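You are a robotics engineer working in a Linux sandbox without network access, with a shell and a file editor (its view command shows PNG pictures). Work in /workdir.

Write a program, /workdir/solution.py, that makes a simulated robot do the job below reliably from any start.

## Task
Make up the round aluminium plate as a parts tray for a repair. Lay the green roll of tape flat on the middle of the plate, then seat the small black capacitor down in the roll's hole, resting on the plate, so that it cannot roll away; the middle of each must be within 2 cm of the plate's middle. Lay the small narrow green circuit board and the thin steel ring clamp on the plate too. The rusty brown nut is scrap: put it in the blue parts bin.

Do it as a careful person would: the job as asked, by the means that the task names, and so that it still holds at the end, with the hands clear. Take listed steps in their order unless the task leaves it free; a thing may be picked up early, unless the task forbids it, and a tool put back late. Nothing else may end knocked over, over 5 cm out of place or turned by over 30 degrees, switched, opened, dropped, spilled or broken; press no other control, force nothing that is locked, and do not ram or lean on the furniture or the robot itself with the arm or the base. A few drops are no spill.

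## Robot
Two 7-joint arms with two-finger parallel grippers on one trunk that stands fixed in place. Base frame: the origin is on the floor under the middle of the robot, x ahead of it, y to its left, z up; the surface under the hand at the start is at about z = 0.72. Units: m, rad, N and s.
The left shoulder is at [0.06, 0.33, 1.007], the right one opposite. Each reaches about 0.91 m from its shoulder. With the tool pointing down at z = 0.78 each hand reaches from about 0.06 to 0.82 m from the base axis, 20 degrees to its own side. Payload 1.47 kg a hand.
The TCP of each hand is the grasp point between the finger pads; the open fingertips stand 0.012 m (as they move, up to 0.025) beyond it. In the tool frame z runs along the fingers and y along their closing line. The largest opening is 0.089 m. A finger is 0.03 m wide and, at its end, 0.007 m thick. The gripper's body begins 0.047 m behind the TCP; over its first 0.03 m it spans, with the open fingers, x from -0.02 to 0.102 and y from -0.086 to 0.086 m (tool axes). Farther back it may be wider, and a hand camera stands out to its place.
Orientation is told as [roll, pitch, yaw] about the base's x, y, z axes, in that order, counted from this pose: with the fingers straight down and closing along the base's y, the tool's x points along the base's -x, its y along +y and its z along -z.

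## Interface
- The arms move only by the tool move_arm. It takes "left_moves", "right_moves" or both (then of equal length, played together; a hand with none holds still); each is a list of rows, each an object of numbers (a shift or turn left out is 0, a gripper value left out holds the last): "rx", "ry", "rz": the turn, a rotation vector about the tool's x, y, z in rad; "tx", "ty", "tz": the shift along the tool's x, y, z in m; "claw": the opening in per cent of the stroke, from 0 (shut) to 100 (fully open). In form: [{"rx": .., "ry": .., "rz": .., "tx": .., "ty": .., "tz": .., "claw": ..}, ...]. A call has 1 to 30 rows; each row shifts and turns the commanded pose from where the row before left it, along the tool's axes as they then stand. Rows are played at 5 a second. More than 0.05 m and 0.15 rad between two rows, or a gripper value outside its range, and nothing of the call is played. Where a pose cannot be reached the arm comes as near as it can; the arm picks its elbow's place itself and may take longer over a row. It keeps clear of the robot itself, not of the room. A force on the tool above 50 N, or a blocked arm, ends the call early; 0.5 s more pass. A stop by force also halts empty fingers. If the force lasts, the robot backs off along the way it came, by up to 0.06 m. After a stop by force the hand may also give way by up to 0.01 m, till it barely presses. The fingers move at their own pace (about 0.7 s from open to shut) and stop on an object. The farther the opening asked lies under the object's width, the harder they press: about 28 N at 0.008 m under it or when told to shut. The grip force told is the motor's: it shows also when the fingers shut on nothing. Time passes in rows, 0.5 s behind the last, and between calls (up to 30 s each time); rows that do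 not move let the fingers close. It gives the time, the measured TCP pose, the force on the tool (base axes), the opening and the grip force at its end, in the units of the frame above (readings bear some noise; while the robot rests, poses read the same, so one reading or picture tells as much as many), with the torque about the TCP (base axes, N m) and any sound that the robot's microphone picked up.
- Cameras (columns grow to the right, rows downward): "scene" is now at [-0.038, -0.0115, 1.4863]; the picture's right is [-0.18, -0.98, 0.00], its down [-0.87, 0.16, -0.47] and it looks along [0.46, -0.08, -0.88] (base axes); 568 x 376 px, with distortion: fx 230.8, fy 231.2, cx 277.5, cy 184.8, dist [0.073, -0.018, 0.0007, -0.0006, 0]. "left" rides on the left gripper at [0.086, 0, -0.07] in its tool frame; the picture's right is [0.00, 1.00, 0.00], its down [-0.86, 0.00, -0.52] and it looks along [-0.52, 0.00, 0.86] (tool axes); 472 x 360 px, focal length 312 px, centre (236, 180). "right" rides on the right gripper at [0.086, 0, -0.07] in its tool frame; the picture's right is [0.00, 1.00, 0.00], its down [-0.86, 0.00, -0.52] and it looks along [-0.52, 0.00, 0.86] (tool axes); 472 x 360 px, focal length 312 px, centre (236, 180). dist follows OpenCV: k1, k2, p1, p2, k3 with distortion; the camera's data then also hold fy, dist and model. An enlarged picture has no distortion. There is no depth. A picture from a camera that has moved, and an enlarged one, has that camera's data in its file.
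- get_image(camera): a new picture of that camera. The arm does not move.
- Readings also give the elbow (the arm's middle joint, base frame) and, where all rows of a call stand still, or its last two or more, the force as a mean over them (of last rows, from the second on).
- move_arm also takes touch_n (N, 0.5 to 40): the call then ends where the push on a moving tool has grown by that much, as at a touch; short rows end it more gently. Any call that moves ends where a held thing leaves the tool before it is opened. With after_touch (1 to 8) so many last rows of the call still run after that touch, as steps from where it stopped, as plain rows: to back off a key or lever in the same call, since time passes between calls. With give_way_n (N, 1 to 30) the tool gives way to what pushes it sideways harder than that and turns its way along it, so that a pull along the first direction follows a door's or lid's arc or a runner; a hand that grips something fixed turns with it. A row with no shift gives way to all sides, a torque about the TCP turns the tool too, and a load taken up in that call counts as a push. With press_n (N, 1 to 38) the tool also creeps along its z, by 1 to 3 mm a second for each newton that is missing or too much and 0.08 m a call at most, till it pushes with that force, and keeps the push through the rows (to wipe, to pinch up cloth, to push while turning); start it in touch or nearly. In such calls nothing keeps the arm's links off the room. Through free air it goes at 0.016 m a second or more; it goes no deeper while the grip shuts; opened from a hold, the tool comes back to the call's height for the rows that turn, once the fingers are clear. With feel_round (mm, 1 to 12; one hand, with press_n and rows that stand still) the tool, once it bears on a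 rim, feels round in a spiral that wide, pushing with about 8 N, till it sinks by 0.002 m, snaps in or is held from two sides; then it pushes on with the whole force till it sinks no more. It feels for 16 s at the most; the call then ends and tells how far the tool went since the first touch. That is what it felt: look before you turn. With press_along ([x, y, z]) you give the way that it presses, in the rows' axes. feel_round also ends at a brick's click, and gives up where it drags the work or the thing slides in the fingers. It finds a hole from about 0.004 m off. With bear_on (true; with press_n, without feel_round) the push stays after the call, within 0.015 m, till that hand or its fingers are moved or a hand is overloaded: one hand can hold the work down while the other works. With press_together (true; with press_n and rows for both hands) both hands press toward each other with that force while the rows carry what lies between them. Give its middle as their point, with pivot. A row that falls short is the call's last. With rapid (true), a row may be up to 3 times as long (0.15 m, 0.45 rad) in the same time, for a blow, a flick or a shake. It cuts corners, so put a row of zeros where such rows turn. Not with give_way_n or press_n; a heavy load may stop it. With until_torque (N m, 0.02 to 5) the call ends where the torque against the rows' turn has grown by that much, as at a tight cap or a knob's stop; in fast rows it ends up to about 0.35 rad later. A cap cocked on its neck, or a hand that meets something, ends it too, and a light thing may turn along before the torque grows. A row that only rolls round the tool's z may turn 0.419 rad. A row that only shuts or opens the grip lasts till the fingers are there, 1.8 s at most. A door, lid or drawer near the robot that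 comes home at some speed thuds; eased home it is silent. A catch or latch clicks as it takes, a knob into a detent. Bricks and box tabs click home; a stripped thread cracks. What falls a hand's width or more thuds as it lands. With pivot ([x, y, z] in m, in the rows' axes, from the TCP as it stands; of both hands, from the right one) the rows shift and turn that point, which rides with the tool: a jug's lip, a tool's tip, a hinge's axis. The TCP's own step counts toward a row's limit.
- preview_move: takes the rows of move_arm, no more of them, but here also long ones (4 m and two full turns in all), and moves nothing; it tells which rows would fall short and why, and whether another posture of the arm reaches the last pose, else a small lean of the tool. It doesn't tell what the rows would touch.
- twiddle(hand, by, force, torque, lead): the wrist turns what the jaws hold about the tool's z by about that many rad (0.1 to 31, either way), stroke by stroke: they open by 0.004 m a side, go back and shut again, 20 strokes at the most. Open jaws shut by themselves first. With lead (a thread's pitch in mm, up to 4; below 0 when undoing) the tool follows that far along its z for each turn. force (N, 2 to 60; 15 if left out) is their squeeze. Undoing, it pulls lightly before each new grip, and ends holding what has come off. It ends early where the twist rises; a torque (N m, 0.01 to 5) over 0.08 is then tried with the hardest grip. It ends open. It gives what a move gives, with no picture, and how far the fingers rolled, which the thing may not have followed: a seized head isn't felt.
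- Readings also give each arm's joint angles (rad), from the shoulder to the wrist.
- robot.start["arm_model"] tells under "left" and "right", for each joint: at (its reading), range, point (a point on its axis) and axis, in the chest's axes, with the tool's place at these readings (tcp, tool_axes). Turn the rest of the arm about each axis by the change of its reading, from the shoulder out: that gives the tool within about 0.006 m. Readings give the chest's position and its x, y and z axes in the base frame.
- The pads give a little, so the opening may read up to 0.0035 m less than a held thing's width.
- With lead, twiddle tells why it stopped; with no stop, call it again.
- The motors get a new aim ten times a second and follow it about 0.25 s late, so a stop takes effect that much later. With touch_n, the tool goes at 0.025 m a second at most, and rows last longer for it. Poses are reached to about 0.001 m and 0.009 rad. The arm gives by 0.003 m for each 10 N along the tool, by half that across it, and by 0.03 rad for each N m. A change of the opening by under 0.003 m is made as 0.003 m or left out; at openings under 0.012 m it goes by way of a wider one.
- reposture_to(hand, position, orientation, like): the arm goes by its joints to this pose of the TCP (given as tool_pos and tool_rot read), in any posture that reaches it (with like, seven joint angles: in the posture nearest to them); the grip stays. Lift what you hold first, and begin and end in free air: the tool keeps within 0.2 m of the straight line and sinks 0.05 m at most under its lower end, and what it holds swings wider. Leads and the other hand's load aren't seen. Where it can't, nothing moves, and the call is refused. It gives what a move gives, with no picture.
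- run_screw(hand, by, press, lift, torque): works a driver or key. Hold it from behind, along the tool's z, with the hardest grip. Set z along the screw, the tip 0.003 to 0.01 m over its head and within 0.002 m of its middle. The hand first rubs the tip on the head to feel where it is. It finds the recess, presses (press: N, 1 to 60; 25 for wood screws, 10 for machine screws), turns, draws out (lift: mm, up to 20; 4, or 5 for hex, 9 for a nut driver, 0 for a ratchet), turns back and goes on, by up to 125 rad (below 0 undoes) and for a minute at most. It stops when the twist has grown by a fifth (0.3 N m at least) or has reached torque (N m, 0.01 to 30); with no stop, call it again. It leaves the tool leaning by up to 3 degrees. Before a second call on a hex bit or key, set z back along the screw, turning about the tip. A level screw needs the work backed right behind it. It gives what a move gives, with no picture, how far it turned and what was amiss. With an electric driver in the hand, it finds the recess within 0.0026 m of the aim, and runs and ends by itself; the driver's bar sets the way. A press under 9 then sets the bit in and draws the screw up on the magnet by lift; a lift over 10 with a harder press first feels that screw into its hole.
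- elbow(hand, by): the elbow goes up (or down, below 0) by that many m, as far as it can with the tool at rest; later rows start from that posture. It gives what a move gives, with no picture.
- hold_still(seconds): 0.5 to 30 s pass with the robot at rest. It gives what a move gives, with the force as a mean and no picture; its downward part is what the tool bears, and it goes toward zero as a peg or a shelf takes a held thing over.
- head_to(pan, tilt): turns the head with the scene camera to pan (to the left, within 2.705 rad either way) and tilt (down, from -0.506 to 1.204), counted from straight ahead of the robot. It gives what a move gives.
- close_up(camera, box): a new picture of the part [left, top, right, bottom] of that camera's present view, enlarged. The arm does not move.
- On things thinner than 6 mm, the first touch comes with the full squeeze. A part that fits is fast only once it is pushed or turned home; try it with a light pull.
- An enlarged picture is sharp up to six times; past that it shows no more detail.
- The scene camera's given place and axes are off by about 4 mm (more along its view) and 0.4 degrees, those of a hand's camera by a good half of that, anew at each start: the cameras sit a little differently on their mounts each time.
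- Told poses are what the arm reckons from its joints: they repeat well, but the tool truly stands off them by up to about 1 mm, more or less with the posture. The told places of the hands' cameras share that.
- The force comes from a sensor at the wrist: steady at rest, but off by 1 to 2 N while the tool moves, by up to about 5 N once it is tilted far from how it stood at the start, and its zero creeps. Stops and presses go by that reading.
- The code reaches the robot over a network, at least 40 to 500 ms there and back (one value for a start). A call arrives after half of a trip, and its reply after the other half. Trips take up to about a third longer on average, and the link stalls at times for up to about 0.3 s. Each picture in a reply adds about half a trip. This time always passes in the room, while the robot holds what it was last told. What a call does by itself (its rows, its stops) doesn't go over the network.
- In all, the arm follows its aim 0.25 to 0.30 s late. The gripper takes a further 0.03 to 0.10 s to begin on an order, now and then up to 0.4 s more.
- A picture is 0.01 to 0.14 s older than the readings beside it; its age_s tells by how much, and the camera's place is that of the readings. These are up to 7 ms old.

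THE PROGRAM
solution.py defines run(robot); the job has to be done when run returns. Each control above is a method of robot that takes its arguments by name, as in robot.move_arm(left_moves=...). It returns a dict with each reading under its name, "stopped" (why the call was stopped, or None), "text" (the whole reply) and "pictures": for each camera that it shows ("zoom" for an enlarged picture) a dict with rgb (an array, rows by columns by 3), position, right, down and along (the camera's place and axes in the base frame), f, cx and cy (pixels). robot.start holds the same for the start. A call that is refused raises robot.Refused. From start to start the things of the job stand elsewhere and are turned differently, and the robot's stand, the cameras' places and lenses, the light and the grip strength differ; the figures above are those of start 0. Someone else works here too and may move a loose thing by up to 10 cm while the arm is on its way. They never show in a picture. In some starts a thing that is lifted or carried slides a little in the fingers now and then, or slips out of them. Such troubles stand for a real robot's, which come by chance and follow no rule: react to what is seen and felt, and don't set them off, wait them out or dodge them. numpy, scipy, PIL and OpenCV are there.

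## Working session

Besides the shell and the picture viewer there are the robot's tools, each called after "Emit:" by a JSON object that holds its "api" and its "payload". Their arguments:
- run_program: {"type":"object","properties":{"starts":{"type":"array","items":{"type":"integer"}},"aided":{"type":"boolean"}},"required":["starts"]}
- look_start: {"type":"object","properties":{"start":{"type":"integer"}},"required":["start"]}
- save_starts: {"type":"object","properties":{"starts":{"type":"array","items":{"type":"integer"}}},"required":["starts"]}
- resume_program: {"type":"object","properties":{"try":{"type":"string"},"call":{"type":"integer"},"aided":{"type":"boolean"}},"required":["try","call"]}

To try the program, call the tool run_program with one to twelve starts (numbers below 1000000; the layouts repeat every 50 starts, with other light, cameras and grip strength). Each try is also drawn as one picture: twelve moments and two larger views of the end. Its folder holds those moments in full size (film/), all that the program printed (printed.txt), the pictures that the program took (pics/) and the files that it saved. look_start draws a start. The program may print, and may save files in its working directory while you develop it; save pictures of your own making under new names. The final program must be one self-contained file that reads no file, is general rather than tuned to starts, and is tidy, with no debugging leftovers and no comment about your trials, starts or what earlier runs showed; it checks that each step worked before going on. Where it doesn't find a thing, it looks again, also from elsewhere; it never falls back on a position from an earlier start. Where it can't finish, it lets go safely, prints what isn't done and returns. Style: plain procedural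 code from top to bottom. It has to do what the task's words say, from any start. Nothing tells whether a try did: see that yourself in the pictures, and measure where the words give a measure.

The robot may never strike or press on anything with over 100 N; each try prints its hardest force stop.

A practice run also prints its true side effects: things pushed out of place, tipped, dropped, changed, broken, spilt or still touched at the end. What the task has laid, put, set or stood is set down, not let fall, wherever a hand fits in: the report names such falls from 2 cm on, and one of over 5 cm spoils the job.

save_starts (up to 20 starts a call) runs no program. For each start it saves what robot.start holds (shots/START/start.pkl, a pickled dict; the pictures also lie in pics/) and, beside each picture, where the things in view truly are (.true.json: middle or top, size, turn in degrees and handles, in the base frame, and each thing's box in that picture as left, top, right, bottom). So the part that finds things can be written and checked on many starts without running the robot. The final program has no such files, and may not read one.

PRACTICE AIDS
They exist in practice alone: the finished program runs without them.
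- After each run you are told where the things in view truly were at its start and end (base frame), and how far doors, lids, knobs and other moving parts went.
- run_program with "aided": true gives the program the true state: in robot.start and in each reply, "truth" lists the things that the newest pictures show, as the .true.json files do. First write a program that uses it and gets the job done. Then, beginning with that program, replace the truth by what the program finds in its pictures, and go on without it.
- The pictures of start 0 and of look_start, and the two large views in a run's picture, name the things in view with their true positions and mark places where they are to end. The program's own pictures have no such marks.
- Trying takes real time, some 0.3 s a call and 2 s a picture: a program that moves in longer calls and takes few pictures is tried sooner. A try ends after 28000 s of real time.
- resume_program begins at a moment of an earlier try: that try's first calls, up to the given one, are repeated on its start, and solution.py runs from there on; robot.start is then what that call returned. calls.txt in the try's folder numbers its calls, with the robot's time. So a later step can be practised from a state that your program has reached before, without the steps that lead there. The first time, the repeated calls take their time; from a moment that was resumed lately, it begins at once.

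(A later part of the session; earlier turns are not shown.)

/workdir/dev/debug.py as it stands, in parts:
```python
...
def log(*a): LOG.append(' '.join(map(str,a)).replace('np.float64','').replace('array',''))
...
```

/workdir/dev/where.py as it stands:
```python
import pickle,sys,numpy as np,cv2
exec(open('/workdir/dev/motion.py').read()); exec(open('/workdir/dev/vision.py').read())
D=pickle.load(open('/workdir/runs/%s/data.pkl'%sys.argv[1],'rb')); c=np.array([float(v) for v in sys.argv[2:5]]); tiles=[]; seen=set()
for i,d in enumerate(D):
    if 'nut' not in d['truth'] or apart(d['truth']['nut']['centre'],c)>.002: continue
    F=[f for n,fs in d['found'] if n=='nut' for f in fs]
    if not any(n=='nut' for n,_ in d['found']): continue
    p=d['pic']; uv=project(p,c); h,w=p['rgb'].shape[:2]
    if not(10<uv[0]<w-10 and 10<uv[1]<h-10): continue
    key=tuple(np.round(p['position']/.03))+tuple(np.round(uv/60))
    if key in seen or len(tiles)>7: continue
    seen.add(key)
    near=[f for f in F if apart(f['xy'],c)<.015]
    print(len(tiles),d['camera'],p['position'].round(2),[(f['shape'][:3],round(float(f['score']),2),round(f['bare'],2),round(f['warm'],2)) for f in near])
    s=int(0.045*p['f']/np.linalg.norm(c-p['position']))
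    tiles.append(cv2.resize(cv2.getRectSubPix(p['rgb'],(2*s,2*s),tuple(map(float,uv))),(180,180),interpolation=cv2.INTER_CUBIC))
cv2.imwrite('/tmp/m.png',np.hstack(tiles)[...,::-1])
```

Emit:
{"api": "run_program", "payload": {"starts": [1,3,5,8,15,7,9,12,2,4,6,10], "aided": true}}

```text
start 1: the program ran to its end; ended at 187 s after 137 calls; force stops 0; side effects: rusty nut was dropped, not set down; rusty nut was let fall 14 cm into its place; picture: runs/037_start1/film.png
truly, at the start (base frame, m): insulating tape middle [0.274, 0.247, 0.729], turned -19.0 degrees; aluminium plate middle [0.41, -0.02, 0.729], turned -90.0 degrees; small black capacitor middle [0.513, 0.211, 0.728], turned 66.0 degrees; green circuit board middle [0.617, 0.024, 0.723], turned -151.0 degrees; steel neck clamp middle [0.587, 0.173, 0.722], turned -22.0 degrees; rusty nut middle [0.419, 0.381, 0.726], turned 27.0 degrees; salvage bin middle [0.388, -0.331, 0.782], turned -106.0 degrees
truly, at the end (base frame, m): 
Not done: the nut is not in the bin

start 3: the program ran to its end; ended at 189 s after 94 calls; force stops 0; side effects: rusty nut was dropped, not set down; rusty nut was let fall 13 cm into its place; picture: runs/037_start3/film.png
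truly, at the start (base frame, m): insulating tape middle [0.451, 0.237, 0.729], turned 92.0 degrees; aluminium plate middle [0.48, -0.064, 0.729], turned 86.0 degrees; small black capacitor middle [0.298, 0.159, 0.728], turned 27.0 degrees; green circuit board middle [0.766, 0.049, 0.723], turned -69.0 degrees; steel neck clamp middle [0.569, 0.22, 0.722], turned -103.0 degrees; rusty nut middle [0.423, 0.373, 0.726], turned 88.0 degrees; salvage bin middle [0.43, -0.398, 0.782], turned -165.0 degrees
truly, at the end (base frame, m): insulating tape middle [0.451, 0.237, 0.729], turned 92.0 degrees; aluminium plate middle [0.481, -0.061, 0.729], turned 86.0 degrees; small black capacitor middle [0.298, 0.159, 0.728], turned 27.0 degrees; green circuit board middle [0.766, 0.049, 0.723], turned -69.0 degrees; rusty nut middle [0.405, -0.314, 0.734], turned 149.0 degrees; salvage bin middle [0.431, -0.399, 0.783], turned -165.0 degrees

start 5: the program ran to its end; ended at 183 s after 98 calls; force stops 0; side effects: none; picture: runs/037_start5/film.png
truly, at the start (base frame, m): insulating tape middle [0.313, 0.293, 0.729], turned 29.0 degrees; aluminium plate middle [0.336, -0.078, 0.729], turned -6.0 degrees; small black capacitor middle [0.418, 0.331, 0.728], turned 160.0 degrees; green circuit board middle [0.687, 0.091, 0.723], turned -32.0 degrees; steel neck clamp middle [0.402, 0.181, 0.722], turned -29.0 degrees; rusty nut middle [0.426, 0.127, 0.726], turned 110.0 degrees; salvage bin middle [0.527, -0.396, 0.782], turned 6.0 degrees; television front frame middle [0.717, 0.449, 0.884], turned -71.0 degrees; purple toothbrush middle [0.727, 0.225, 0.728], turned 24.0 degrees
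truly, at the end (base frame, m): insulating tape middle [0.313, 0.293, 0.729], turned 29.0 degrees; aluminium plate middle [0.336, -0.078, 0.729], turned -6.0 degrees; small black capacitor middle [0.418, 0.331, 0.728], turned 160.0 degrees; green circuit board middle [0.687, 0.091, 0.723], turned -32.0 degrees; steel neck clamp middle [0.402, 0.181, 0.722], turned -29.0 degrees; rusty nut middle [0.529, -0.428, 0.73], turned 96.0 degrees; salvage bin middle [0.527, -0.396, 0.783], turned 6.0 degrees

start 8: the program ran to its end; ended at 151 s after 95 calls; force stops 0; side effects: rusty nut was dropped, not set down; rusty nut was let fall 14 cm into its place; picture: runs/037_start8/film.png
truly, at the start (base frame, m): insulating tape middle [0.349, 0.233, 0.729], turned -10.0 degrees; aluminium plate middle [0.41, -0.07, 0.729], turned -90.0 degrees; small black capacitor middle [0.487, 0.277, 0.728], turned 32.0 degrees; green circuit board middle [0.735, 0.034, 0.723], turned -54.0 degrees; steel neck clamp middle [0.567, 0.182, 0.722], turned -5.0 degrees; rusty nut middle [0.311, 0.312, 0.726], turned 63.0 degrees; salvage bin middle [0.344, -0.334, 0.782], turned 77.0 degrees
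truly, at the end (base frame, m): insulating tape middle [0.349, 0.233, 0.729], turned -10.0 degrees; aluminium plate middle [0.41, -0.07, 0.729], turned -90.0 degrees; small black capacitor middle [0.487, 0.277, 0.728], turned 32.0 degrees; green circuit board middle [0.735, 0.034, 0.723], turned -54.0 degrees; steel neck clamp middle [0.567, 0.182, 0.722], turned -5.0 degrees; rusty nut middle [0.277, -0.32, 0.73], turned -141.0 degrees; salvage bin middle [0.342, -0.334, 0.783], turned 77.0 degrees

start 15: the program ran to its end; ended at 233 s after 144 calls; force stops 0; side effects: none; picture: runs/037_start15/film.png
truly, at the start (base frame, m): insulating tape middle [0.252, 0.257, 0.729], turned 122.0 degrees; aluminium plate middle [0.41, -0.02, 0.729], turned -90.0 degrees; small black capacitor middle [0.327, 0.286, 0.728], turned 179.0 degrees; green circuit board middle [0.693, 0.036, 0.723], turned -136.0 degrees; steel neck clamp middle [0.471, 0.23, 0.722], turned -115.0 degrees; rusty nut middle [0.446, 0.323, 0.726], turned -51.0 degrees; salvage bin middle [0.329, -0.34, 0.782], turned -6.0 degrees
truly, at the end (base frame, m): insulating tape middle [0.252, 0.257, 0.729], turned 122.0 degrees; aluminium plate middle [0.412, -0.016, 0.729], turned -89.0 degrees; small black capacitor middle [0.327, 0.286, 0.728], turned 179.0 degrees; green circuit board middle [0.693, 0.036, 0.723], turned -136.0 degrees; steel neck clamp middle [0.471, 0.23, 0.722], turned -115.0 degrees; rusty nut middle [0.322, -0.341, 0.734], turned -89.0 degrees; salvage bin middle [0.329, -0.341, 0.783], turned -6.0 degrees

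start 7: the program ran to its end; ended at 1566 s after 917 calls; force stops 0; side effects: none; picture: runs/037_start7/film.png
truly, at the start (base frame, m): insulating tape middle [0.316, 0.352, 0.729], turned 33.0 degrees; aluminium plate middle [0.46, 0.03, 0.729], turned -90.0 degrees; small black capacitor middle [0.594, 0.35, 0.728], turned -67.0 degrees; green circuit board middle [0.691, 0.234, 0.723], turned 28.0 degrees; steel neck clamp middle [0.443, 0.336, 0.722], turned 141.0 degrees; rusty nut middle [0.404, 0.456, 0.726], turned 178.0 degrees; salvage bin middle [0.558, -0.28, 0.782], turned 92.0 degrees
truly, at the end (base frame, m): insulating tape middle [0.316, 0.352, 0.729], turned 33.0 degrees; aluminium plate middle [0.462, 0.008, 0.729], turned -91.0 degrees; small black capacitor middle [0.594, 0.35, 0.728], turned -67.0 degrees; green circuit board middle [0.691, 0.234, 0.723], turned 28.0 degrees; steel neck clamp middle [0.443, 0.336, 0.722], turned 141.0 degrees; rusty nut middle [0.478, -0.138, 0.726], turned 96.0 degrees; salvage bin middle [0.558, -0.28, 0.782], turned 92.0 degrees
truly, parts that move: pliers handle turns from 0 (shut) to 32 (open) degrees: 0.1 at the start, 0.1 to 0.1 on the way, 0.1 at the end; television channel up key slides from 0 (shut) to 2 (open) mm: -0 at the start, -0 to -0 on the way, -0 at the end
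Not done: the nut is not in the bin

start 9: the program ran to its end; ended at 1559 s after 927 calls; force stops 0; side effects: none; picture: runs/037_start9/film.png
truly, at the start (base frame, m): insulating tape middle [0.498, 0.194, 0.729], turned 88.0 degrees; aluminium plate middle [0.378, -0.009, 0.729], turned -177.0 degrees; small black capacitor middle [0.527, 0.286, 0.728], turned 170.0 degrees; green circuit board middle [0.487, 0.303, 0.723], turned 83.0 degrees; steel neck clamp middle [0.732, 0.135, 0.722], turned -5.0 degrees; rusty nut middle [0.273, 0.388, 0.726], turned -84.0 degrees; salvage bin middle [0.475, -0.325, 0.782], turned 98.0 degrees
truly, at the end (base frame, m): insulating tape middle [0.498, 0.194, 0.729], turned 88.0 degrees; aluminium plate middle [0.391, -0.029, 0.729], turned -178.0 degrees; small black capacitor middle [0.527, 0.286, 0.728], turned 170.0 degrees; green circuit board middle [0.487, 0.303, 0.723], turned 83.0 degrees; rusty nut middle [0.474, -0.153, 0.726], turned -175.0 degrees; salvage bin middle [0.475, -0.325, 0.782], turned 98.0 degrees
truly, parts that move: pliers handle turns from 0 (shut) to 32 (open) degrees: 0.1 at the start, 0.1 to 0.1 on the way, 0.1 at the end; television channel up key slides from 0 (shut) to 2 (open) mm: -0 at the start, -0 to -0 on the way, -0 at the end
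Not done: the nut is not in the bin

start 12: the program ran to its end; ended at 499 s after 316 calls; force stops 0; side effects: none; picture: runs/037_start12/film.png
truly, at the start (base frame, m): insulating tape middle [0.334, 0.237, 0.729], turned -125.0 degrees; aluminium plate middle [0.41, -0.02, 0.729], turned -90.0 degrees; small black capacitor middle [0.585, 0.018, 0.728], turned 86.0 degrees; green circuit board middle [0.741, 0.11, 0.723], turned -145.0 degrees; steel neck clamp middle [0.464, 0.217, 0.722], turned 129.0 degrees; rusty nut middle [0.493, 0.283, 0.726], turned 31.0 degrees; salvage bin middle [0.323, -0.364, 0.782], turned -77.0 degrees
truly, at the end (base frame, m): insulating tape middle [0.334, 0.237, 0.729], turned -125.0 degrees; aluminium plate middle [0.406, -0.039, 0.729], turned -90.0 degrees; small black capacitor middle [0.585, 0.018, 0.728], turned 86.0 degrees; green circuit board middle [0.741, 0.11, 0.723], turned -145.0 degrees; steel neck clamp middle [0.464, 0.217, 0.722], turned 129.0 degrees; rusty nut middle [0.368, -0.184, 0.726], turned -104.0 degrees; salvage bin middle [0.323, -0.364, 0.782], turned -77.0 degrees
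truly, parts that move: pliers handle turns from 0 (shut) to 32 (open) degrees: 0.1 at the start, 0.1 to 0.1 on the way, 0.1 at the end
Not done: the nut is not in the bin

start 2: the program ran to its end; ended at 1549 s after 958 calls; force stops 0; side effects: none; picture: runs/037_start2/film.png
truly, at the start (base frame, m): insulating tape middle [0.377, 0.203, 0.729], turned 107.0 degrees; aluminium plate middle [0.452, -0.009, 0.729], turned 0.0 degrees; small black capacitor middle [0.491, 0.344, 0.728], turned -32.0 degrees; green circuit board middle [0.723, 0.096, 0.723], turned 71.0 degrees; steel neck clamp middle [0.704, 0.187, 0.722], turned -145.0 degrees; rusty nut middle [0.446, 0.203, 0.726], turned -141.0 degrees; salvage bin middle [0.326, -0.349, 0.782], turned 55.0 degrees
truly, at the end (base frame, m): insulating tape middle [0.45, -0.009, 0.731], turned 106.0 degrees; aluminium plate middle [0.452, -0.009, 0.729], turned 0.0 degrees; small black capacitor middle [0.452, -0.012, 0.73], turned -33.0 degrees; green circuit board middle [0.516, -0.03, 0.725], turned 71.0 degrees; steel neck clamp middle [0.493, 0.047, 0.724], turned -100.0 degrees; rusty nut middle [0.49, -0.028, 0.732], turned -39.0 degrees; salvage bin middle [0.326, -0.349, 0.782], turned 55.0 degrees
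truly, parts that move: pliers handle turns from 0 (shut) to 32 (open) degrees: 0.1 at the start, 0.1 to 0.1 on the way, 0.1 at the end; television channel up key slides from 0 (shut) to 2 (open) mm: -0 at the start, -0 to -0 on the way, -0 at the end; television channel down key slides from 0 (shut) to 2 (open) mm: -0 at the start, -0 to -0 on the way, -0 at the end; television volume up key slides from 0 (shut) to 2 (open) mm: -0 at the start, -0 to -0 on the way, -0 at the end; television volume down key slides from 0 (shut) to 2 (open) mm: -0 at the start, -0 to -0 on the way, -0 at the end; television menu key slides from 0 (shut) to 2 (open) mm: -0 at the start, -0 to -0 on the way, -0 at the end; television power key slides from 0 (shut) to 2 (open) mm: -0 at the start, -0 to -0 on the way, -0 at the end
Not done: the nut is not in the bin

start 4: the program ran to its end; ended at 372 s after 226 calls; force stops 0; side effects: none; picture: runs/037_start4/film.png
truly, at the start (base frame, m): insulating tape middle [0.262, 0.374, 0.729], turned -121.0 degrees; aluminium plate middle [0.411, -0.002, 0.729], turned 2.0 degrees; small black capacitor middle [0.498, 0.19, 0.728], turned 134.0 degrees; green circuit board middle [0.684, -0.008, 0.723], turned -18.0 degrees; steel neck clamp middle [0.423, 0.262, 0.722], turned -111.0 degrees; rusty nut middle [0.6, 0.105, 0.726], turned -163.0 degrees; salvage bin middle [0.318, -0.39, 0.782], turned 159.0 degrees
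truly, at the end (base frame, m): insulating tape middle [0.41, 0.0, 0.731], turned -121.0 degrees; aluminium plate middle [0.411, -0.002, 0.729], turned 2.0 degrees; small black capacitor middle [0.409, 0.001, 0.73], turned 136.0 degrees; green circuit board middle [0.435, 0.07, 0.725], turned -13.0 degrees; steel neck clamp middle [0.48, 0.01, 0.724], turned -141.0 degrees; rusty nut middle [0.307, -0.424, 0.73], turned 69.0 degrees; salvage bin middle [0.318, -0.39, 0.783], turned 159.0 degrees
truly, parts that move: pliers handle turns from 0 (shut) to 32 (open) degrees: 0.1 at the start, 0.1 to 0.1 on the way, 0.1 at the end

start 6: the program ran to its end; ended at 439 s after 258 calls; force stops 0; side effects: none; picture: runs/037_start6/film.png
truly, at the start (base frame, m): insulating tape middle [0.35, 0.275, 0.729], turned -167.0 degrees; aluminium plate middle [0.41, -0.02, 0.729], turned -90.0 degrees; small black capacitor middle [0.248, 0.169, 0.728], turned -64.0 degrees; green circuit board middle [0.623, 0.108, 0.723], turned -148.0 degrees; steel neck clamp middle [0.594, 0.178, 0.722], turned -126.0 degrees; rusty nut middle [0.47, 0.368, 0.726], turned 42.0 degrees; salvage bin middle [0.358, -0.32, 0.782], turned 9.0 degrees; television front frame middle [0.717, 0.499, 0.884], turned -71.0 degrees; purple toothbrush middle [0.727, 0.275, 0.728], turned 24.0 degrees
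truly, at the end (base frame, m): insulating tape middle [0.409, -0.021, 0.731], turned -167.0 degrees; aluminium plate middle [0.41, -0.02, 0.729], turned -90.0 degrees; small black capacitor middle [0.407, -0.021, 0.73], turned -62.0 degrees; green circuit board middle [0.373, 0.041, 0.725], turned -158.0 degrees; steel neck clamp middle [0.394, -0.088, 0.724], turned -150.0 degrees; rusty nut middle [0.393, -0.089, 0.732], turned -89.0 degrees; salvage bin middle [0.358, -0.32, 0.782], turned 9.0 degrees
truly, parts that move: pliers handle turns from 0 (shut) to 32 (open) degrees: 0.1 at the start, 0.1 to 0.1 on the way, 0.1 at the end
Not done: the nut is not in the bin

start 10: the program ran to its end; ended at 333 s after 205 calls; force stops 0; side effects: none; picture: runs/037_start10/film.png
truly, at the start (base frame, m): insulating tape middle [0.422, 0.247, 0.729], turned -78.0 degrees; aluminium plate middle [0.41, -0.12, 0.729], turned -90.0 degrees; small black capacitor middle [0.419, 0.316, 0.728], turned -132.0 degrees; green circuit board middle [0.696, -0.037, 0.723], turned -81.0 degrees; steel neck clamp middle [0.614, -0.08, 0.722], turned 51.0 degrees; rusty nut middle [0.5, 0.058, 0.726], turned -180.0 degrees; salvage bin middle [0.476, -0.427, 0.782], turned -133.0 degrees
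truly, at the end (base frame, m): insulating tape middle [0.413, -0.12, 0.731], turned -78.0 degrees; aluminium plate middle [0.41, -0.12, 0.729], turned -90.0 degrees; small black capacitor middle [0.413, -0.12, 0.73], turned -131.0 degrees; green circuit board middle [0.488, -0.113, 0.725], turned -81.0 degrees; steel neck clamp middle [0.371, -0.056, 0.724], turned 86.0 degrees; rusty nut middle [0.503, -0.451, 0.73], turned 18.0 degrees; salvage bin middle [0.476, -0.427, 0.783], turned -133.0 degrees
truly, parts that move: pliers handle turns from 0 (shut) to 32 (open) degrees: 0.1 at the start, 0.1 to 0.1 on the way, 0.1 at the end
```

```bash
cd /workdir
cat > dev/lg.sh <<'E'
#!/bin/bash
# lg.sh run from-pattern lines
sed -n "/$2/,\$p" /workdir/runs/$1/log.txt | grep -vE "measure|plate e|bin held|survey|repost|->  *\[-0|bin e|search nut|fly row|LOST|MOVE right .* None \[" | sed -E 's/ \[[-0-9., ]{35,}\]$//; s/hover nut //; s/0000[0-9]+|9999[0-9]+//g' | cut -c1-135 | uniq | head -$3
E
chmod +x dev/lg.sh; for s in 1 12 6; do echo == $s; dev/lg.sh 037_start$s '##' 24; done
```

```text
== 1
    (truth: nut moved [0.411, 0.174, 0.726] -> [0.54, -0.169, 0.726] tilt 180)
nut try 3 t=87
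    nut gap 0.123 z 0.7200 bare 1.00 0.86 e1.0 ('right', 'yaw -0.35 lean 0.00 cost 0.07 open 0.035 w 0.021')
    again nut 0.88 moved 0.7 mm 0.04
  floor 0.7194466666666667 0.72 uphill 0.0000
  width 0.0206 23.0 ahead 0.0005
nut try 4 t=115
    nut gap 0.011 z 0.7200 bare 0.53 0.92 e142.6 ('right', 'yaw -1.84 lean -0.30 cost 4.85 open 0.049 w 0.021')
    again nut 0.92 moved 1.0 mm 0.06
  floor 0.7245224399763953 0.72 uphill 0.0000
  !! pick failed 0.0486 stopped in row 9 (right hand): the force on the tool changed by as much as was asked; the commanded pose now li
nut try 5 t=130
    nut gap 0.011 z 0.7200 bare 0.52 0.90 e142.4 ('right', 'yaw -1.87 lean -0.30 cost 5.37 open 0.049 w 0.021')
    again nut 0.92 moved 0.5 mm 0.04
  floor 0.7247224399763953 0.72 uphill 0.0000
  !! pick failed 0.0486 stopped in row 8 (right hand): the force on the tool changed by as much as was asked; the commanded pose now li
nut try 6 t=138
    nut gap 0.011 z 0.7200 bare 0.51 0.92 e142.5 ('right', 'yaw -1.89 lean -0.30 cost 5.96 open 0.049 w 0.021')
    again nut 0.86 moved 0.4 mm 0.05
  floor 0.7253224399763953 0.72 uphill 0.0000
  !! pick failed 0.0486 stopped in row 8 (right hand): the force on the tool changed by as much as was asked; the commanded pose now li
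nut try 7 t=147
    nut gap 0.011 z 0.7200 bare 0.51 0.91 e142.5 ('right', 'yaw -1.91 lean -0.30 cost 6.50 open 0.049 w 0.021')
    again nut 0.87 moved 0.5 mm 0.02
== 12
  ## rim gap 0.09043365979794334 0.0
  lower nut touch 0.2 mm 0.0208
  ## dropped nut [ 0.36877196 -0.18296763]
    (truth: plate moved [0.41, -0.02, 0.729] -> [0.406, -0.039, 0.729] tilt 0)
    (truth: nut moved [0.41, 0.176, 0.726] -> [0.368, -0.184, 0.726] tilt 0)
  ## nut r 0.1498966310495336
nut try 3 t=116
    upr gap 0.086 z 0.7200 bare 0.95 0.88 e4.0 ('right', 'yaw -0.29 lean 0.00 cost 4.96 open 0.026 w 0.012')
    again upright nut 0.76 moved 3.9 mm 0.06
  !! pull clear nut cost 2.79 yaw-side 0.00 r 0.154 -> 0.220 [ 0.363 -0.2  ] [ 0.281 -0.22 ]
    touch None
  !! pick failed 0.0 None
nut try 4 t=225
    upr gap 0.087 z 0.7200 bare 0.94 0.85 e3.4 ('right', 'yaw -0.32 lean 0.00 cost 5.20 open 0.026 w 0.012')
    again upright nut 0.75 moved 3.4 mm 0.01
  !! pull clear nut cost 2.76 yaw-side 0.00 r 0.154 -> 0.220 [ 0.362 -0.2  ] [ 0.281 -0.219]
    touch None
  !! pick failed 0.0 None
nut try 5 t=308
    upr gap 0.087 z 0.7200 bare 0.95 0.88 e3.5 ('right', 'yaw -0.28 lean 0.00 cost 5.37 open 0.026 w 0.012')
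    again upright nut 0.73 moved 4.4 mm 0.06
    upr gap 0.088 z 0.7200 bare 0.95 0.89 e4.4 ('right', 'yaw -0.30 lean 0.00 cost 5.18 open 0.026 w 0.012')
  !! pull clear nut cost 2.60 yaw-side 0.00 r 0.154 -> 0.220 [ 0.361 -0.199] [ 0.279 -0.218]
    touch None
== 6
  ## dropped nut [0.34731041 0.01678035]
    (truth: nut moved [0.411, 0.178, 0.726] -> [0.361, 0.009, 0.731] tilt 21)
nut try 3 t=219
    nut gap 0.205 z 0.7220 bare 0.52 0.96 e0.8 ('right', 'yaw -0.55 lean 0.00 cost 2.17 open 0.035 w 0.021')
    again nut 0.90 moved 1.4 mm 0.03
  floor 0.72842 0.722 uphill 0.0000
  !! pick failed 0.0343 stopped in row 8 (right hand): the force on the tool changed by as much as was asked; the commanded pose now li
nut try 4 t=230
    nut gap 0.205 z 0.7220 bare 0.53 0.96 e0.9 ('right', 'yaw -0.62 lean 0.00 cost 2.68 open 0.035 w 0.021')
    again nut 0.90 moved 1.5 mm 0.01
  !! pull clear nut cost 6.98 yaw-side 1.57 r 0.056 -> 0.075 [0.362 0.008] [ 0.337 -0.006]
    touch -0.6
    pulled None [ 0.3368 -0.0054  0.758 ] [ 0.33655195 -0.00594663  0.7568    ] [0.8, 0.6, 3.0]
  !! pick failed 0.0 None
nut try 5 t=247
    (truth: board moved [0.375, 0.037, 0.725] -> [0.373, 0.041, 0.725] tilt 0)
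    (truth: nut moved [0.361, 0.009, 0.731] -> [0.336, -0.004, 0.728] tilt 0)
    nut gap 0.196 z 0.7220 bare 0.92 0.81 e0.9 ('right', 'yaw -1.66 lean 0.00 cost 1.53 open 0.035 w 0.021')
    again nut 0.73 moved 0.6 mm 0.10
  floor 0.72351 0.722 uphill 0.0029
  width 0.0209 21.4 ahead 0.0072
  ## dropped nut [ 0.35235914 -0.03312377]
    (truth: clamp moved [0.348, -0.034, 0.724] -> [0.332, -0.041, 0.725] tilt 2)
    (truth: nut moved [0.336, -0.004, 0.728] -> [0.33, -0.042, 0.732] tilt 90)
```

```bash
cd /workdir && dev/lg.sh 037_start6 'nut try 6' 16; echo == 2; dev/lg.sh 037_start2 '##' 10; echo == 7;  dev/lg.sh 037_start7 '## nut r' 8; python3 dev/where.py 037_start7 0.478 -0.138 0.726; cp /tmp/m.png /tmp/m1.png; python3 dev/where.py 037_start2 0.49 -0.028 0.732; cp /tmp/m.png /tmp/m2.png; python3 dev/where.py 037_start6 0.393 -0.089 0.732; python3 - <<'E'
import cv2,numpy as np
I=[cv2.imread(f) for f in('/tmp/m1.png','/tmp/m2.png','/tmp/m.png')]
cv2.imwrite('/tmp/m.png',np.vstack([np.pad(i[:,:1080],((0,0),(0,max(0,1080-i.shape[1])),(0,0))) for i in I]))
E
```

```text
nut try 6 t=276
    upr gap 0.164 z 0.7270 bare 0.87 0.68 e4.0 ('right', 'yaw -0.64 lean 0.00 cost 0.40 open 0.026 w 0.012')
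    nut gap 0.162 z 0.7270 bare 0.98 0.57 e4.6 ('right', 'yaw 0.18 lean 0.00 cost 0.52 open 0.035 w 0.021')
    upr gap 0.161 z 0.7270 bare 0.86 0.62 e4.5 ('right', 'yaw 0.02 lean 0.00 cost 1.65 open 0.038 w 0.024')
    again upright nut 0.57 moved 2.0 mm 0.21
  floor 0.7274466666666667 0.727 uphill 0.0013
  width 0.0199 15.5 ahead 0.0061
nut try 7 t=310
    upr gap 0.160 z 0.7270 bare 0.87 0.64 e4.6 ('right', 'yaw -1.47 lean 0.00 cost 0.48 open 0.026 w 0.012')
    upr gap 0.163 z 0.7270 bare 0.93 0.63 e4.3 ('right', 'yaw -0.55 lean 0.00 cost 0.50 open 0.026 w 0.012')
    upr gap 0.162 z 0.7270 bare 0.87 0.63 e4.0 ('right', 'yaw -1.58 lean 0.00 cost 0.58 open 0.026 w 0.012')
    upr gap 0.163 z 0.7270 bare 0.92 0.64 e4.0 ('right', 'yaw -0.71 lean 0.00 cost 0.46 open 0.026 w 0.012')
    upr gap 0.162 z 0.7270 bare 0.87 0.63 e3.5 ('right', 'yaw -1.62 lean 0.00 cost 0.61 open 0.026 w 0.012')
    upr gap 0.163 z 0.7270 bare 0.92 0.63 e4.1 ('right', 'yaw -0.82 lean 0.00 cost 0.42 open 0.026 w 0.012')
    nut gap 0.161 z 0.7270 bare 0.93 0.55 e4.1 ('right', 'yaw -0.99 lean 0.00 cost 0.42 open 0.035 w 0.021')
    again nut 0.45 moved 1.1 mm 0.33
== 2
  ## dropped nut [ 0.50490942 -0.02517976]
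    (truth: nut moved [0.446, 0.203, 0.726] -> [0.495, -0.022, 0.732] tilt 90)
nut try 2 t=221
nut try 3 t=447
nut try 4 t=703
    nut gap 0.291 z 0.7220 bare 0.50 0.74 e1.0 ('right', 'yaw -3.25 lean 0.00 cost 2.79 open 0.035 w 0.021')
    nut gap 0.291 z 0.7220 bare 0.50 0.76 e1.5 ('right', 'yaw -3.23 lean 0.00 cost 3.24 open 0.035 w 0.021')
nut try 5 t=908
    nut gap 0.291 z 0.7220 bare 0.51 0.78 e1.0 ('right', 'yaw -0.08 lean 0.00 cost 3.48 open 0.035 w 0.021')
    nut gap 0.291 z 0.7220 bare 0.51 0.77 e1.4 ('right', 'yaw -3.24 lean 0.00 cost 4.29 open 0.035 w 0.021')
== 7
  ## nut r 0.14687409574189728
nut try 3 t=129
nut try 4 t=328
nut try 5 t=534
nut try 6 t=742
nut try 7 t=948
nut try 8 t=1159
nut try 9 t=1358
0 right [ 0.4  -0.13  1.11] [('nut', 0.49, 0.99, 0.01), ('upr', 0.5, 1.0, 0.02)]
1 scene [-0.03  0.01  1.49] [('nut', 0.39, 1.0, 0.0), ('upr', 0.43, 1.0, -0.0)]
2 scene [-0.03  0.01  1.49] [('nut', 0.48, 1.0, 0.01), ('upr', 0.53, 1.0, 0.03)]
3 scene [-0.03  0.01  1.49] [('nut', 0.48, 0.99, 0.0), ('upr', 0.54, 0.99, 0.02)]
0 right [ 0.43 -0.04  1.11] [('nut', 0.45, 0.61, 0.09), ('upr', 0.68, 0.64, 0.12)]
0 right [ 0.43 -0.02  0.91] [('nut', 0.55, 0.93, 0.25), ('nut', 0.48, 0.94, 0.24), ('upr', 0.52, 0.89, 0.22), ('upr', 0.47, 0.93, 0.23)]
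1 right [ 0.31 -0.09  1.11] [('nut', 0.47, 1.0, 0.13), ('upr', 0.77, 0.84, 0.21)]
2 right [ 0.4  -0.01  0.91] [('nut', 0.52, 0.91, 0.2), ('nut', 0.48, 1.0, 0.17), ('upr', 0.61, 0.81, 0.34), ('upr', 0.39, 0.86, 0.17)]
3 right [ 0.39 -0.    0.91] [('nut', 0.48, 0.91, 0.19), ('nut', 0.45, 0.98, 0.16), ('upr', 0.54, 0.75, 0.25), ('upr', 0.52, 0.77, 0.22)]
4 right [ 0.31 -0.09  0.91] [('nut', 0.54, 0.88, 0.22), ('upr', 0.73, 0.85, 0.25)]
```

View /tmp/m.png

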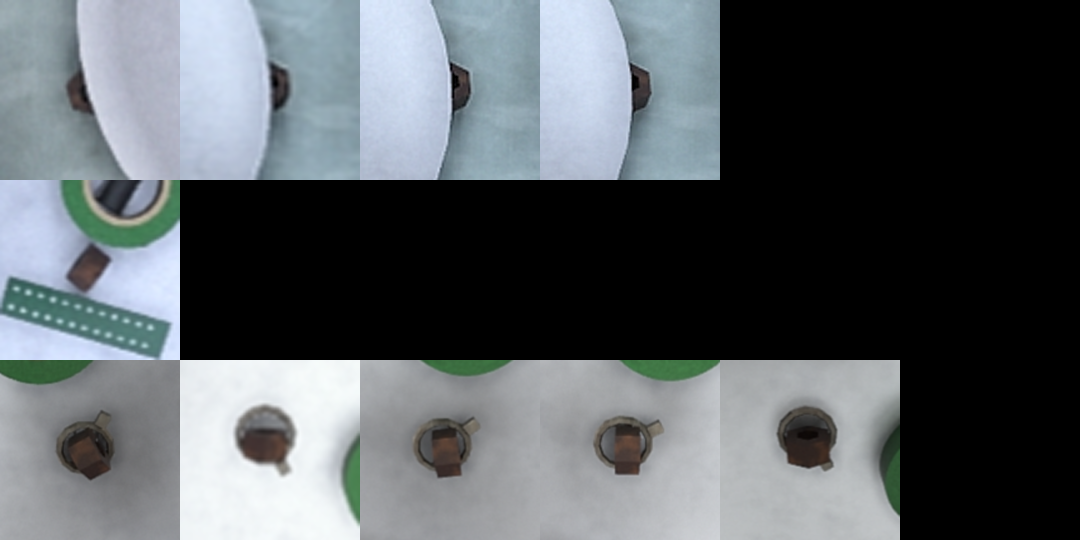

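```bash
cd /workdir && for r in runs/03[67]_*; do awk -v r=${r:5} '/hover/{h=$0} /  floor/{ if (h ~ /lean -0/) {split(h,a," "); printf "%s %s gap %s %s %s open %s -> %.1f\n", r,a[3],a[5],a[13],a[14],a[20],($2-$3)*1000}}' $r/log.txt; done; ls runs/037_start1/pics | grep right.png | tail -14 | tr '\n' ' '; cat dev/nutev2.py | head -30; cat dev/nutrep.py; sed -n '/^def best_pose/,/^def floor_at/p' dev/vision.py
```

```text
036_start0 nut gap 0.021 'yaw -0.25 open 0.044 -> -0.1
036_start0 nut gap 0.039 'yaw -0.63 open 0.035 -> 2.2
036_start1 upr gap 0.072 'yaw -2.28 open 0.026 -> -0.4
036_start5 nut gap 0.016 'yaw -1.49 open 0.049 -> 0.0
037_start1 nut gap 0.011 'yaw -1.84 open 0.049 -> 4.5
037_start1 nut gap 0.011 'yaw -1.87 open 0.049 -> 4.7
037_start1 nut gap 0.011 'yaw -1.89 open 0.049 -> 5.3
037_start1 nut gap 0.011 'yaw -1.91 open 0.049 -> 5.3
037_start1 nut gap 0.011 'yaw -1.84 open 0.049 -> 4.5
037_start1 nut gap 0.011 'yaw -1.87 open 0.049 -> 4.7
037_start15 nut gap 0.041 'yaw -1.53 open 0.035 -> 0.1
037_start15 nut gap 0.041 'yaw -1.60 open 0.039 -> -0.2
037_start3 nut gap 0.020 'yaw -1.28 open 0.049 -> 0.1
037_start3 nut gap 0.042 'yaw -1.66 open 0.044 -> 0.3
037_start5 nut gap 0.024 'yaw -1.53 open 0.035 -> -0.0
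037_start5 nut gap 0.069 'yaw -1.40 open 0.035 -> -0.3
037_start5 nut gap 0.060 'yaw -1.33 open 0.035 -> -0.2
037_start8 nut gap 0.018 'yaw -1.74 open 0.049 -> -0.1
037_start8 nut gap 0.029 'yaw -3.42 open 0.049 -> 0.0
091_right.png 105_right.png 107_right.png 114_right.png 116_right.png 123_right.png 125_right.png 132_right.png 134_right.png 141_right.png 144_right.png 150_right.png 153_right.png 160_right.png import sys,pickle,glob,numpy as np
from multiprocessing import Pool
exec(open('/workdir/dev/motion.py').read()); exec(open(sys.argv[1]).read())
cv2.setNumThreads(1)
n=sys.argv[2]; ALL=[]
def note(n,p,f): ALL[:]=f
def one(run):
    try: D=pickle.load(open(run+'/data.pkl','rb'))
    except Exception: return []
    rows=[]; last=[]
    for i,d in enumerate(D):
        t=d['truth'].get(n)
        if n not in {n for n,_ in d['found']} or not t: continue
        p=dict(d['pic'],clear=d['pic']['clear'].astype(np.float32)); c=np.array(t['centre'])
        key=(p['position'].round(2).tolist(),p['along'].round(1).tolist(),round(p['f']),c.round(3).tolist(),round(p['cx']))
        if key in last: continue
        last.append(key)
        state['things']={'plate':{'xy':d['plate']}} if d['plate'] is not None else {}
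        tp=np.array(d['truth']['tape']['centre'][:2]); state['things']['tape']={'xy':tp,'floor':floor_at(tp)}
        uv=project(p,c); h,w=p['rgb'].shape[:2]; vis=15<uv[0]<w-15 and 15<uv[1]<h-15 and p['clear'][int(uv[1]),int(uv[0])]>0 and c[2]<0.76
        dist=np.linalg.norm(c-p['position'])
        ok=find_in(p,n,*((None,0.55) if d['camera']=='scene' or dist>0.3 else (c[:2],0.2)))
        ids={id(f) for f in ok}
        rows.append(dict(run=run.split('/')[-1],i=i,name=n,cam=d['camera'],vis=vis,dist=dist,near=apart(c,tp)<0.14,t=t,
            cands=[dict({k:v for k,v in f.items() if k!='view'},ok=id(f) in ids,e=1000*apart(f['xy'],c)) for f in ALL]))
    return rows
runs=[r for g in sys.argv[4:] for r in sorted(glob.glob('/workdir/runs/'+g+'*'))]
with Pool(2) as P: rows=sum(P.map(one,runs,1),[])
pickle.dump(rows,open(sys.argv[3],'wb'))
import pickle,sys,numpy as np
key=lambda f:f['score']+.3*f['bare']+.02*(' ' not in f['shape'])
for fn in sys.argv[1:]:
    rows=pickle.load(open(fn,'rb')); print('=====',fn)
    for kind,sel in (('scene',lambda r:r['cam']=='scene'),('high',lambda r:r['cam']!='scene' and r['dist']>.27),('hover',lambda r:r['cam']!='scene' and r['dist']<=.27)):
        for near in (False,True):
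            R=[r for r in rows if sel(r) and r['vis'] and r['near']==near]
            tp=[max([f for f in r['cands'] if f['e']<15],key=lambda f:f['ok']+key(f),default=None) for r in R]
            good=[f for f in tp if f and f['ok']]
            if not good: continue
            ye=[abs((f['yaw']-np.radians(r['t'].get('turn',r['t'].get('yaw',0)))+np.pi/6)%(np.pi/3)-np.pi/6) for f,r in zip(tp,R) if f and f['ok'] and ' ' not in f['shape'] and r['t']['tilt']<5]
            print('%-5s %s n %3d ok %3d'%(kind,'plate' if near else 'bench',len(tp),len(good)),'score',np.percentile([f['score'] for f in tp if f],[0,5,25,50]).round(2),'e',np.percentile([f['e'] for f in good],[50,90,100]).round(1),'yaw',np.percentile(ye,[50,90,100]).round(2) if ye else '',
                  'wrong pose',sum((' ' in f['shape'])!=(60<r['t']['tilt']<120) for f,r in zip(tp,R) if f and f['ok']))
        fp=sorted([(round(f['score'],2),r['run'][-7:],r['i'],f['xy'].round(2).tolist()) for r in rows if sel(r) for f in r['cands'] if f['ok'] and f['e']>40],reverse=True)
        print('    FP',len(fp),fp[:3])
def best_pose(view, shape, xy, floor, yaws, shifts, gaps):
    """The score, place and yaw at which the cue steps most sharply across the shape's outlines."""
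    cue, best = SHAPES[shape][0], (-np.inf, xy, 0.0)
    for yaw in yaws:
        points, normals = outline(view, shape, xy, floor, yaw)
        points = points + shifts[:, None]
        steps = sum(sample(view, cue, points - gap * normals) - sample(view, cue, points + gap * normals)
                    for gap in gaps)
        seen = sample(view, "seen", points - gaps[-1] * normals) * sample(view, "seen", points + gaps[-1] * normals)
        scores = (steps * seen).mean(1) / len(gaps)
        if scores.max() > best[0]:
            best = (float(scores.max()), xy + shifts[scores.argmax()], yaw)
    return best


def floor_at(xy):
```

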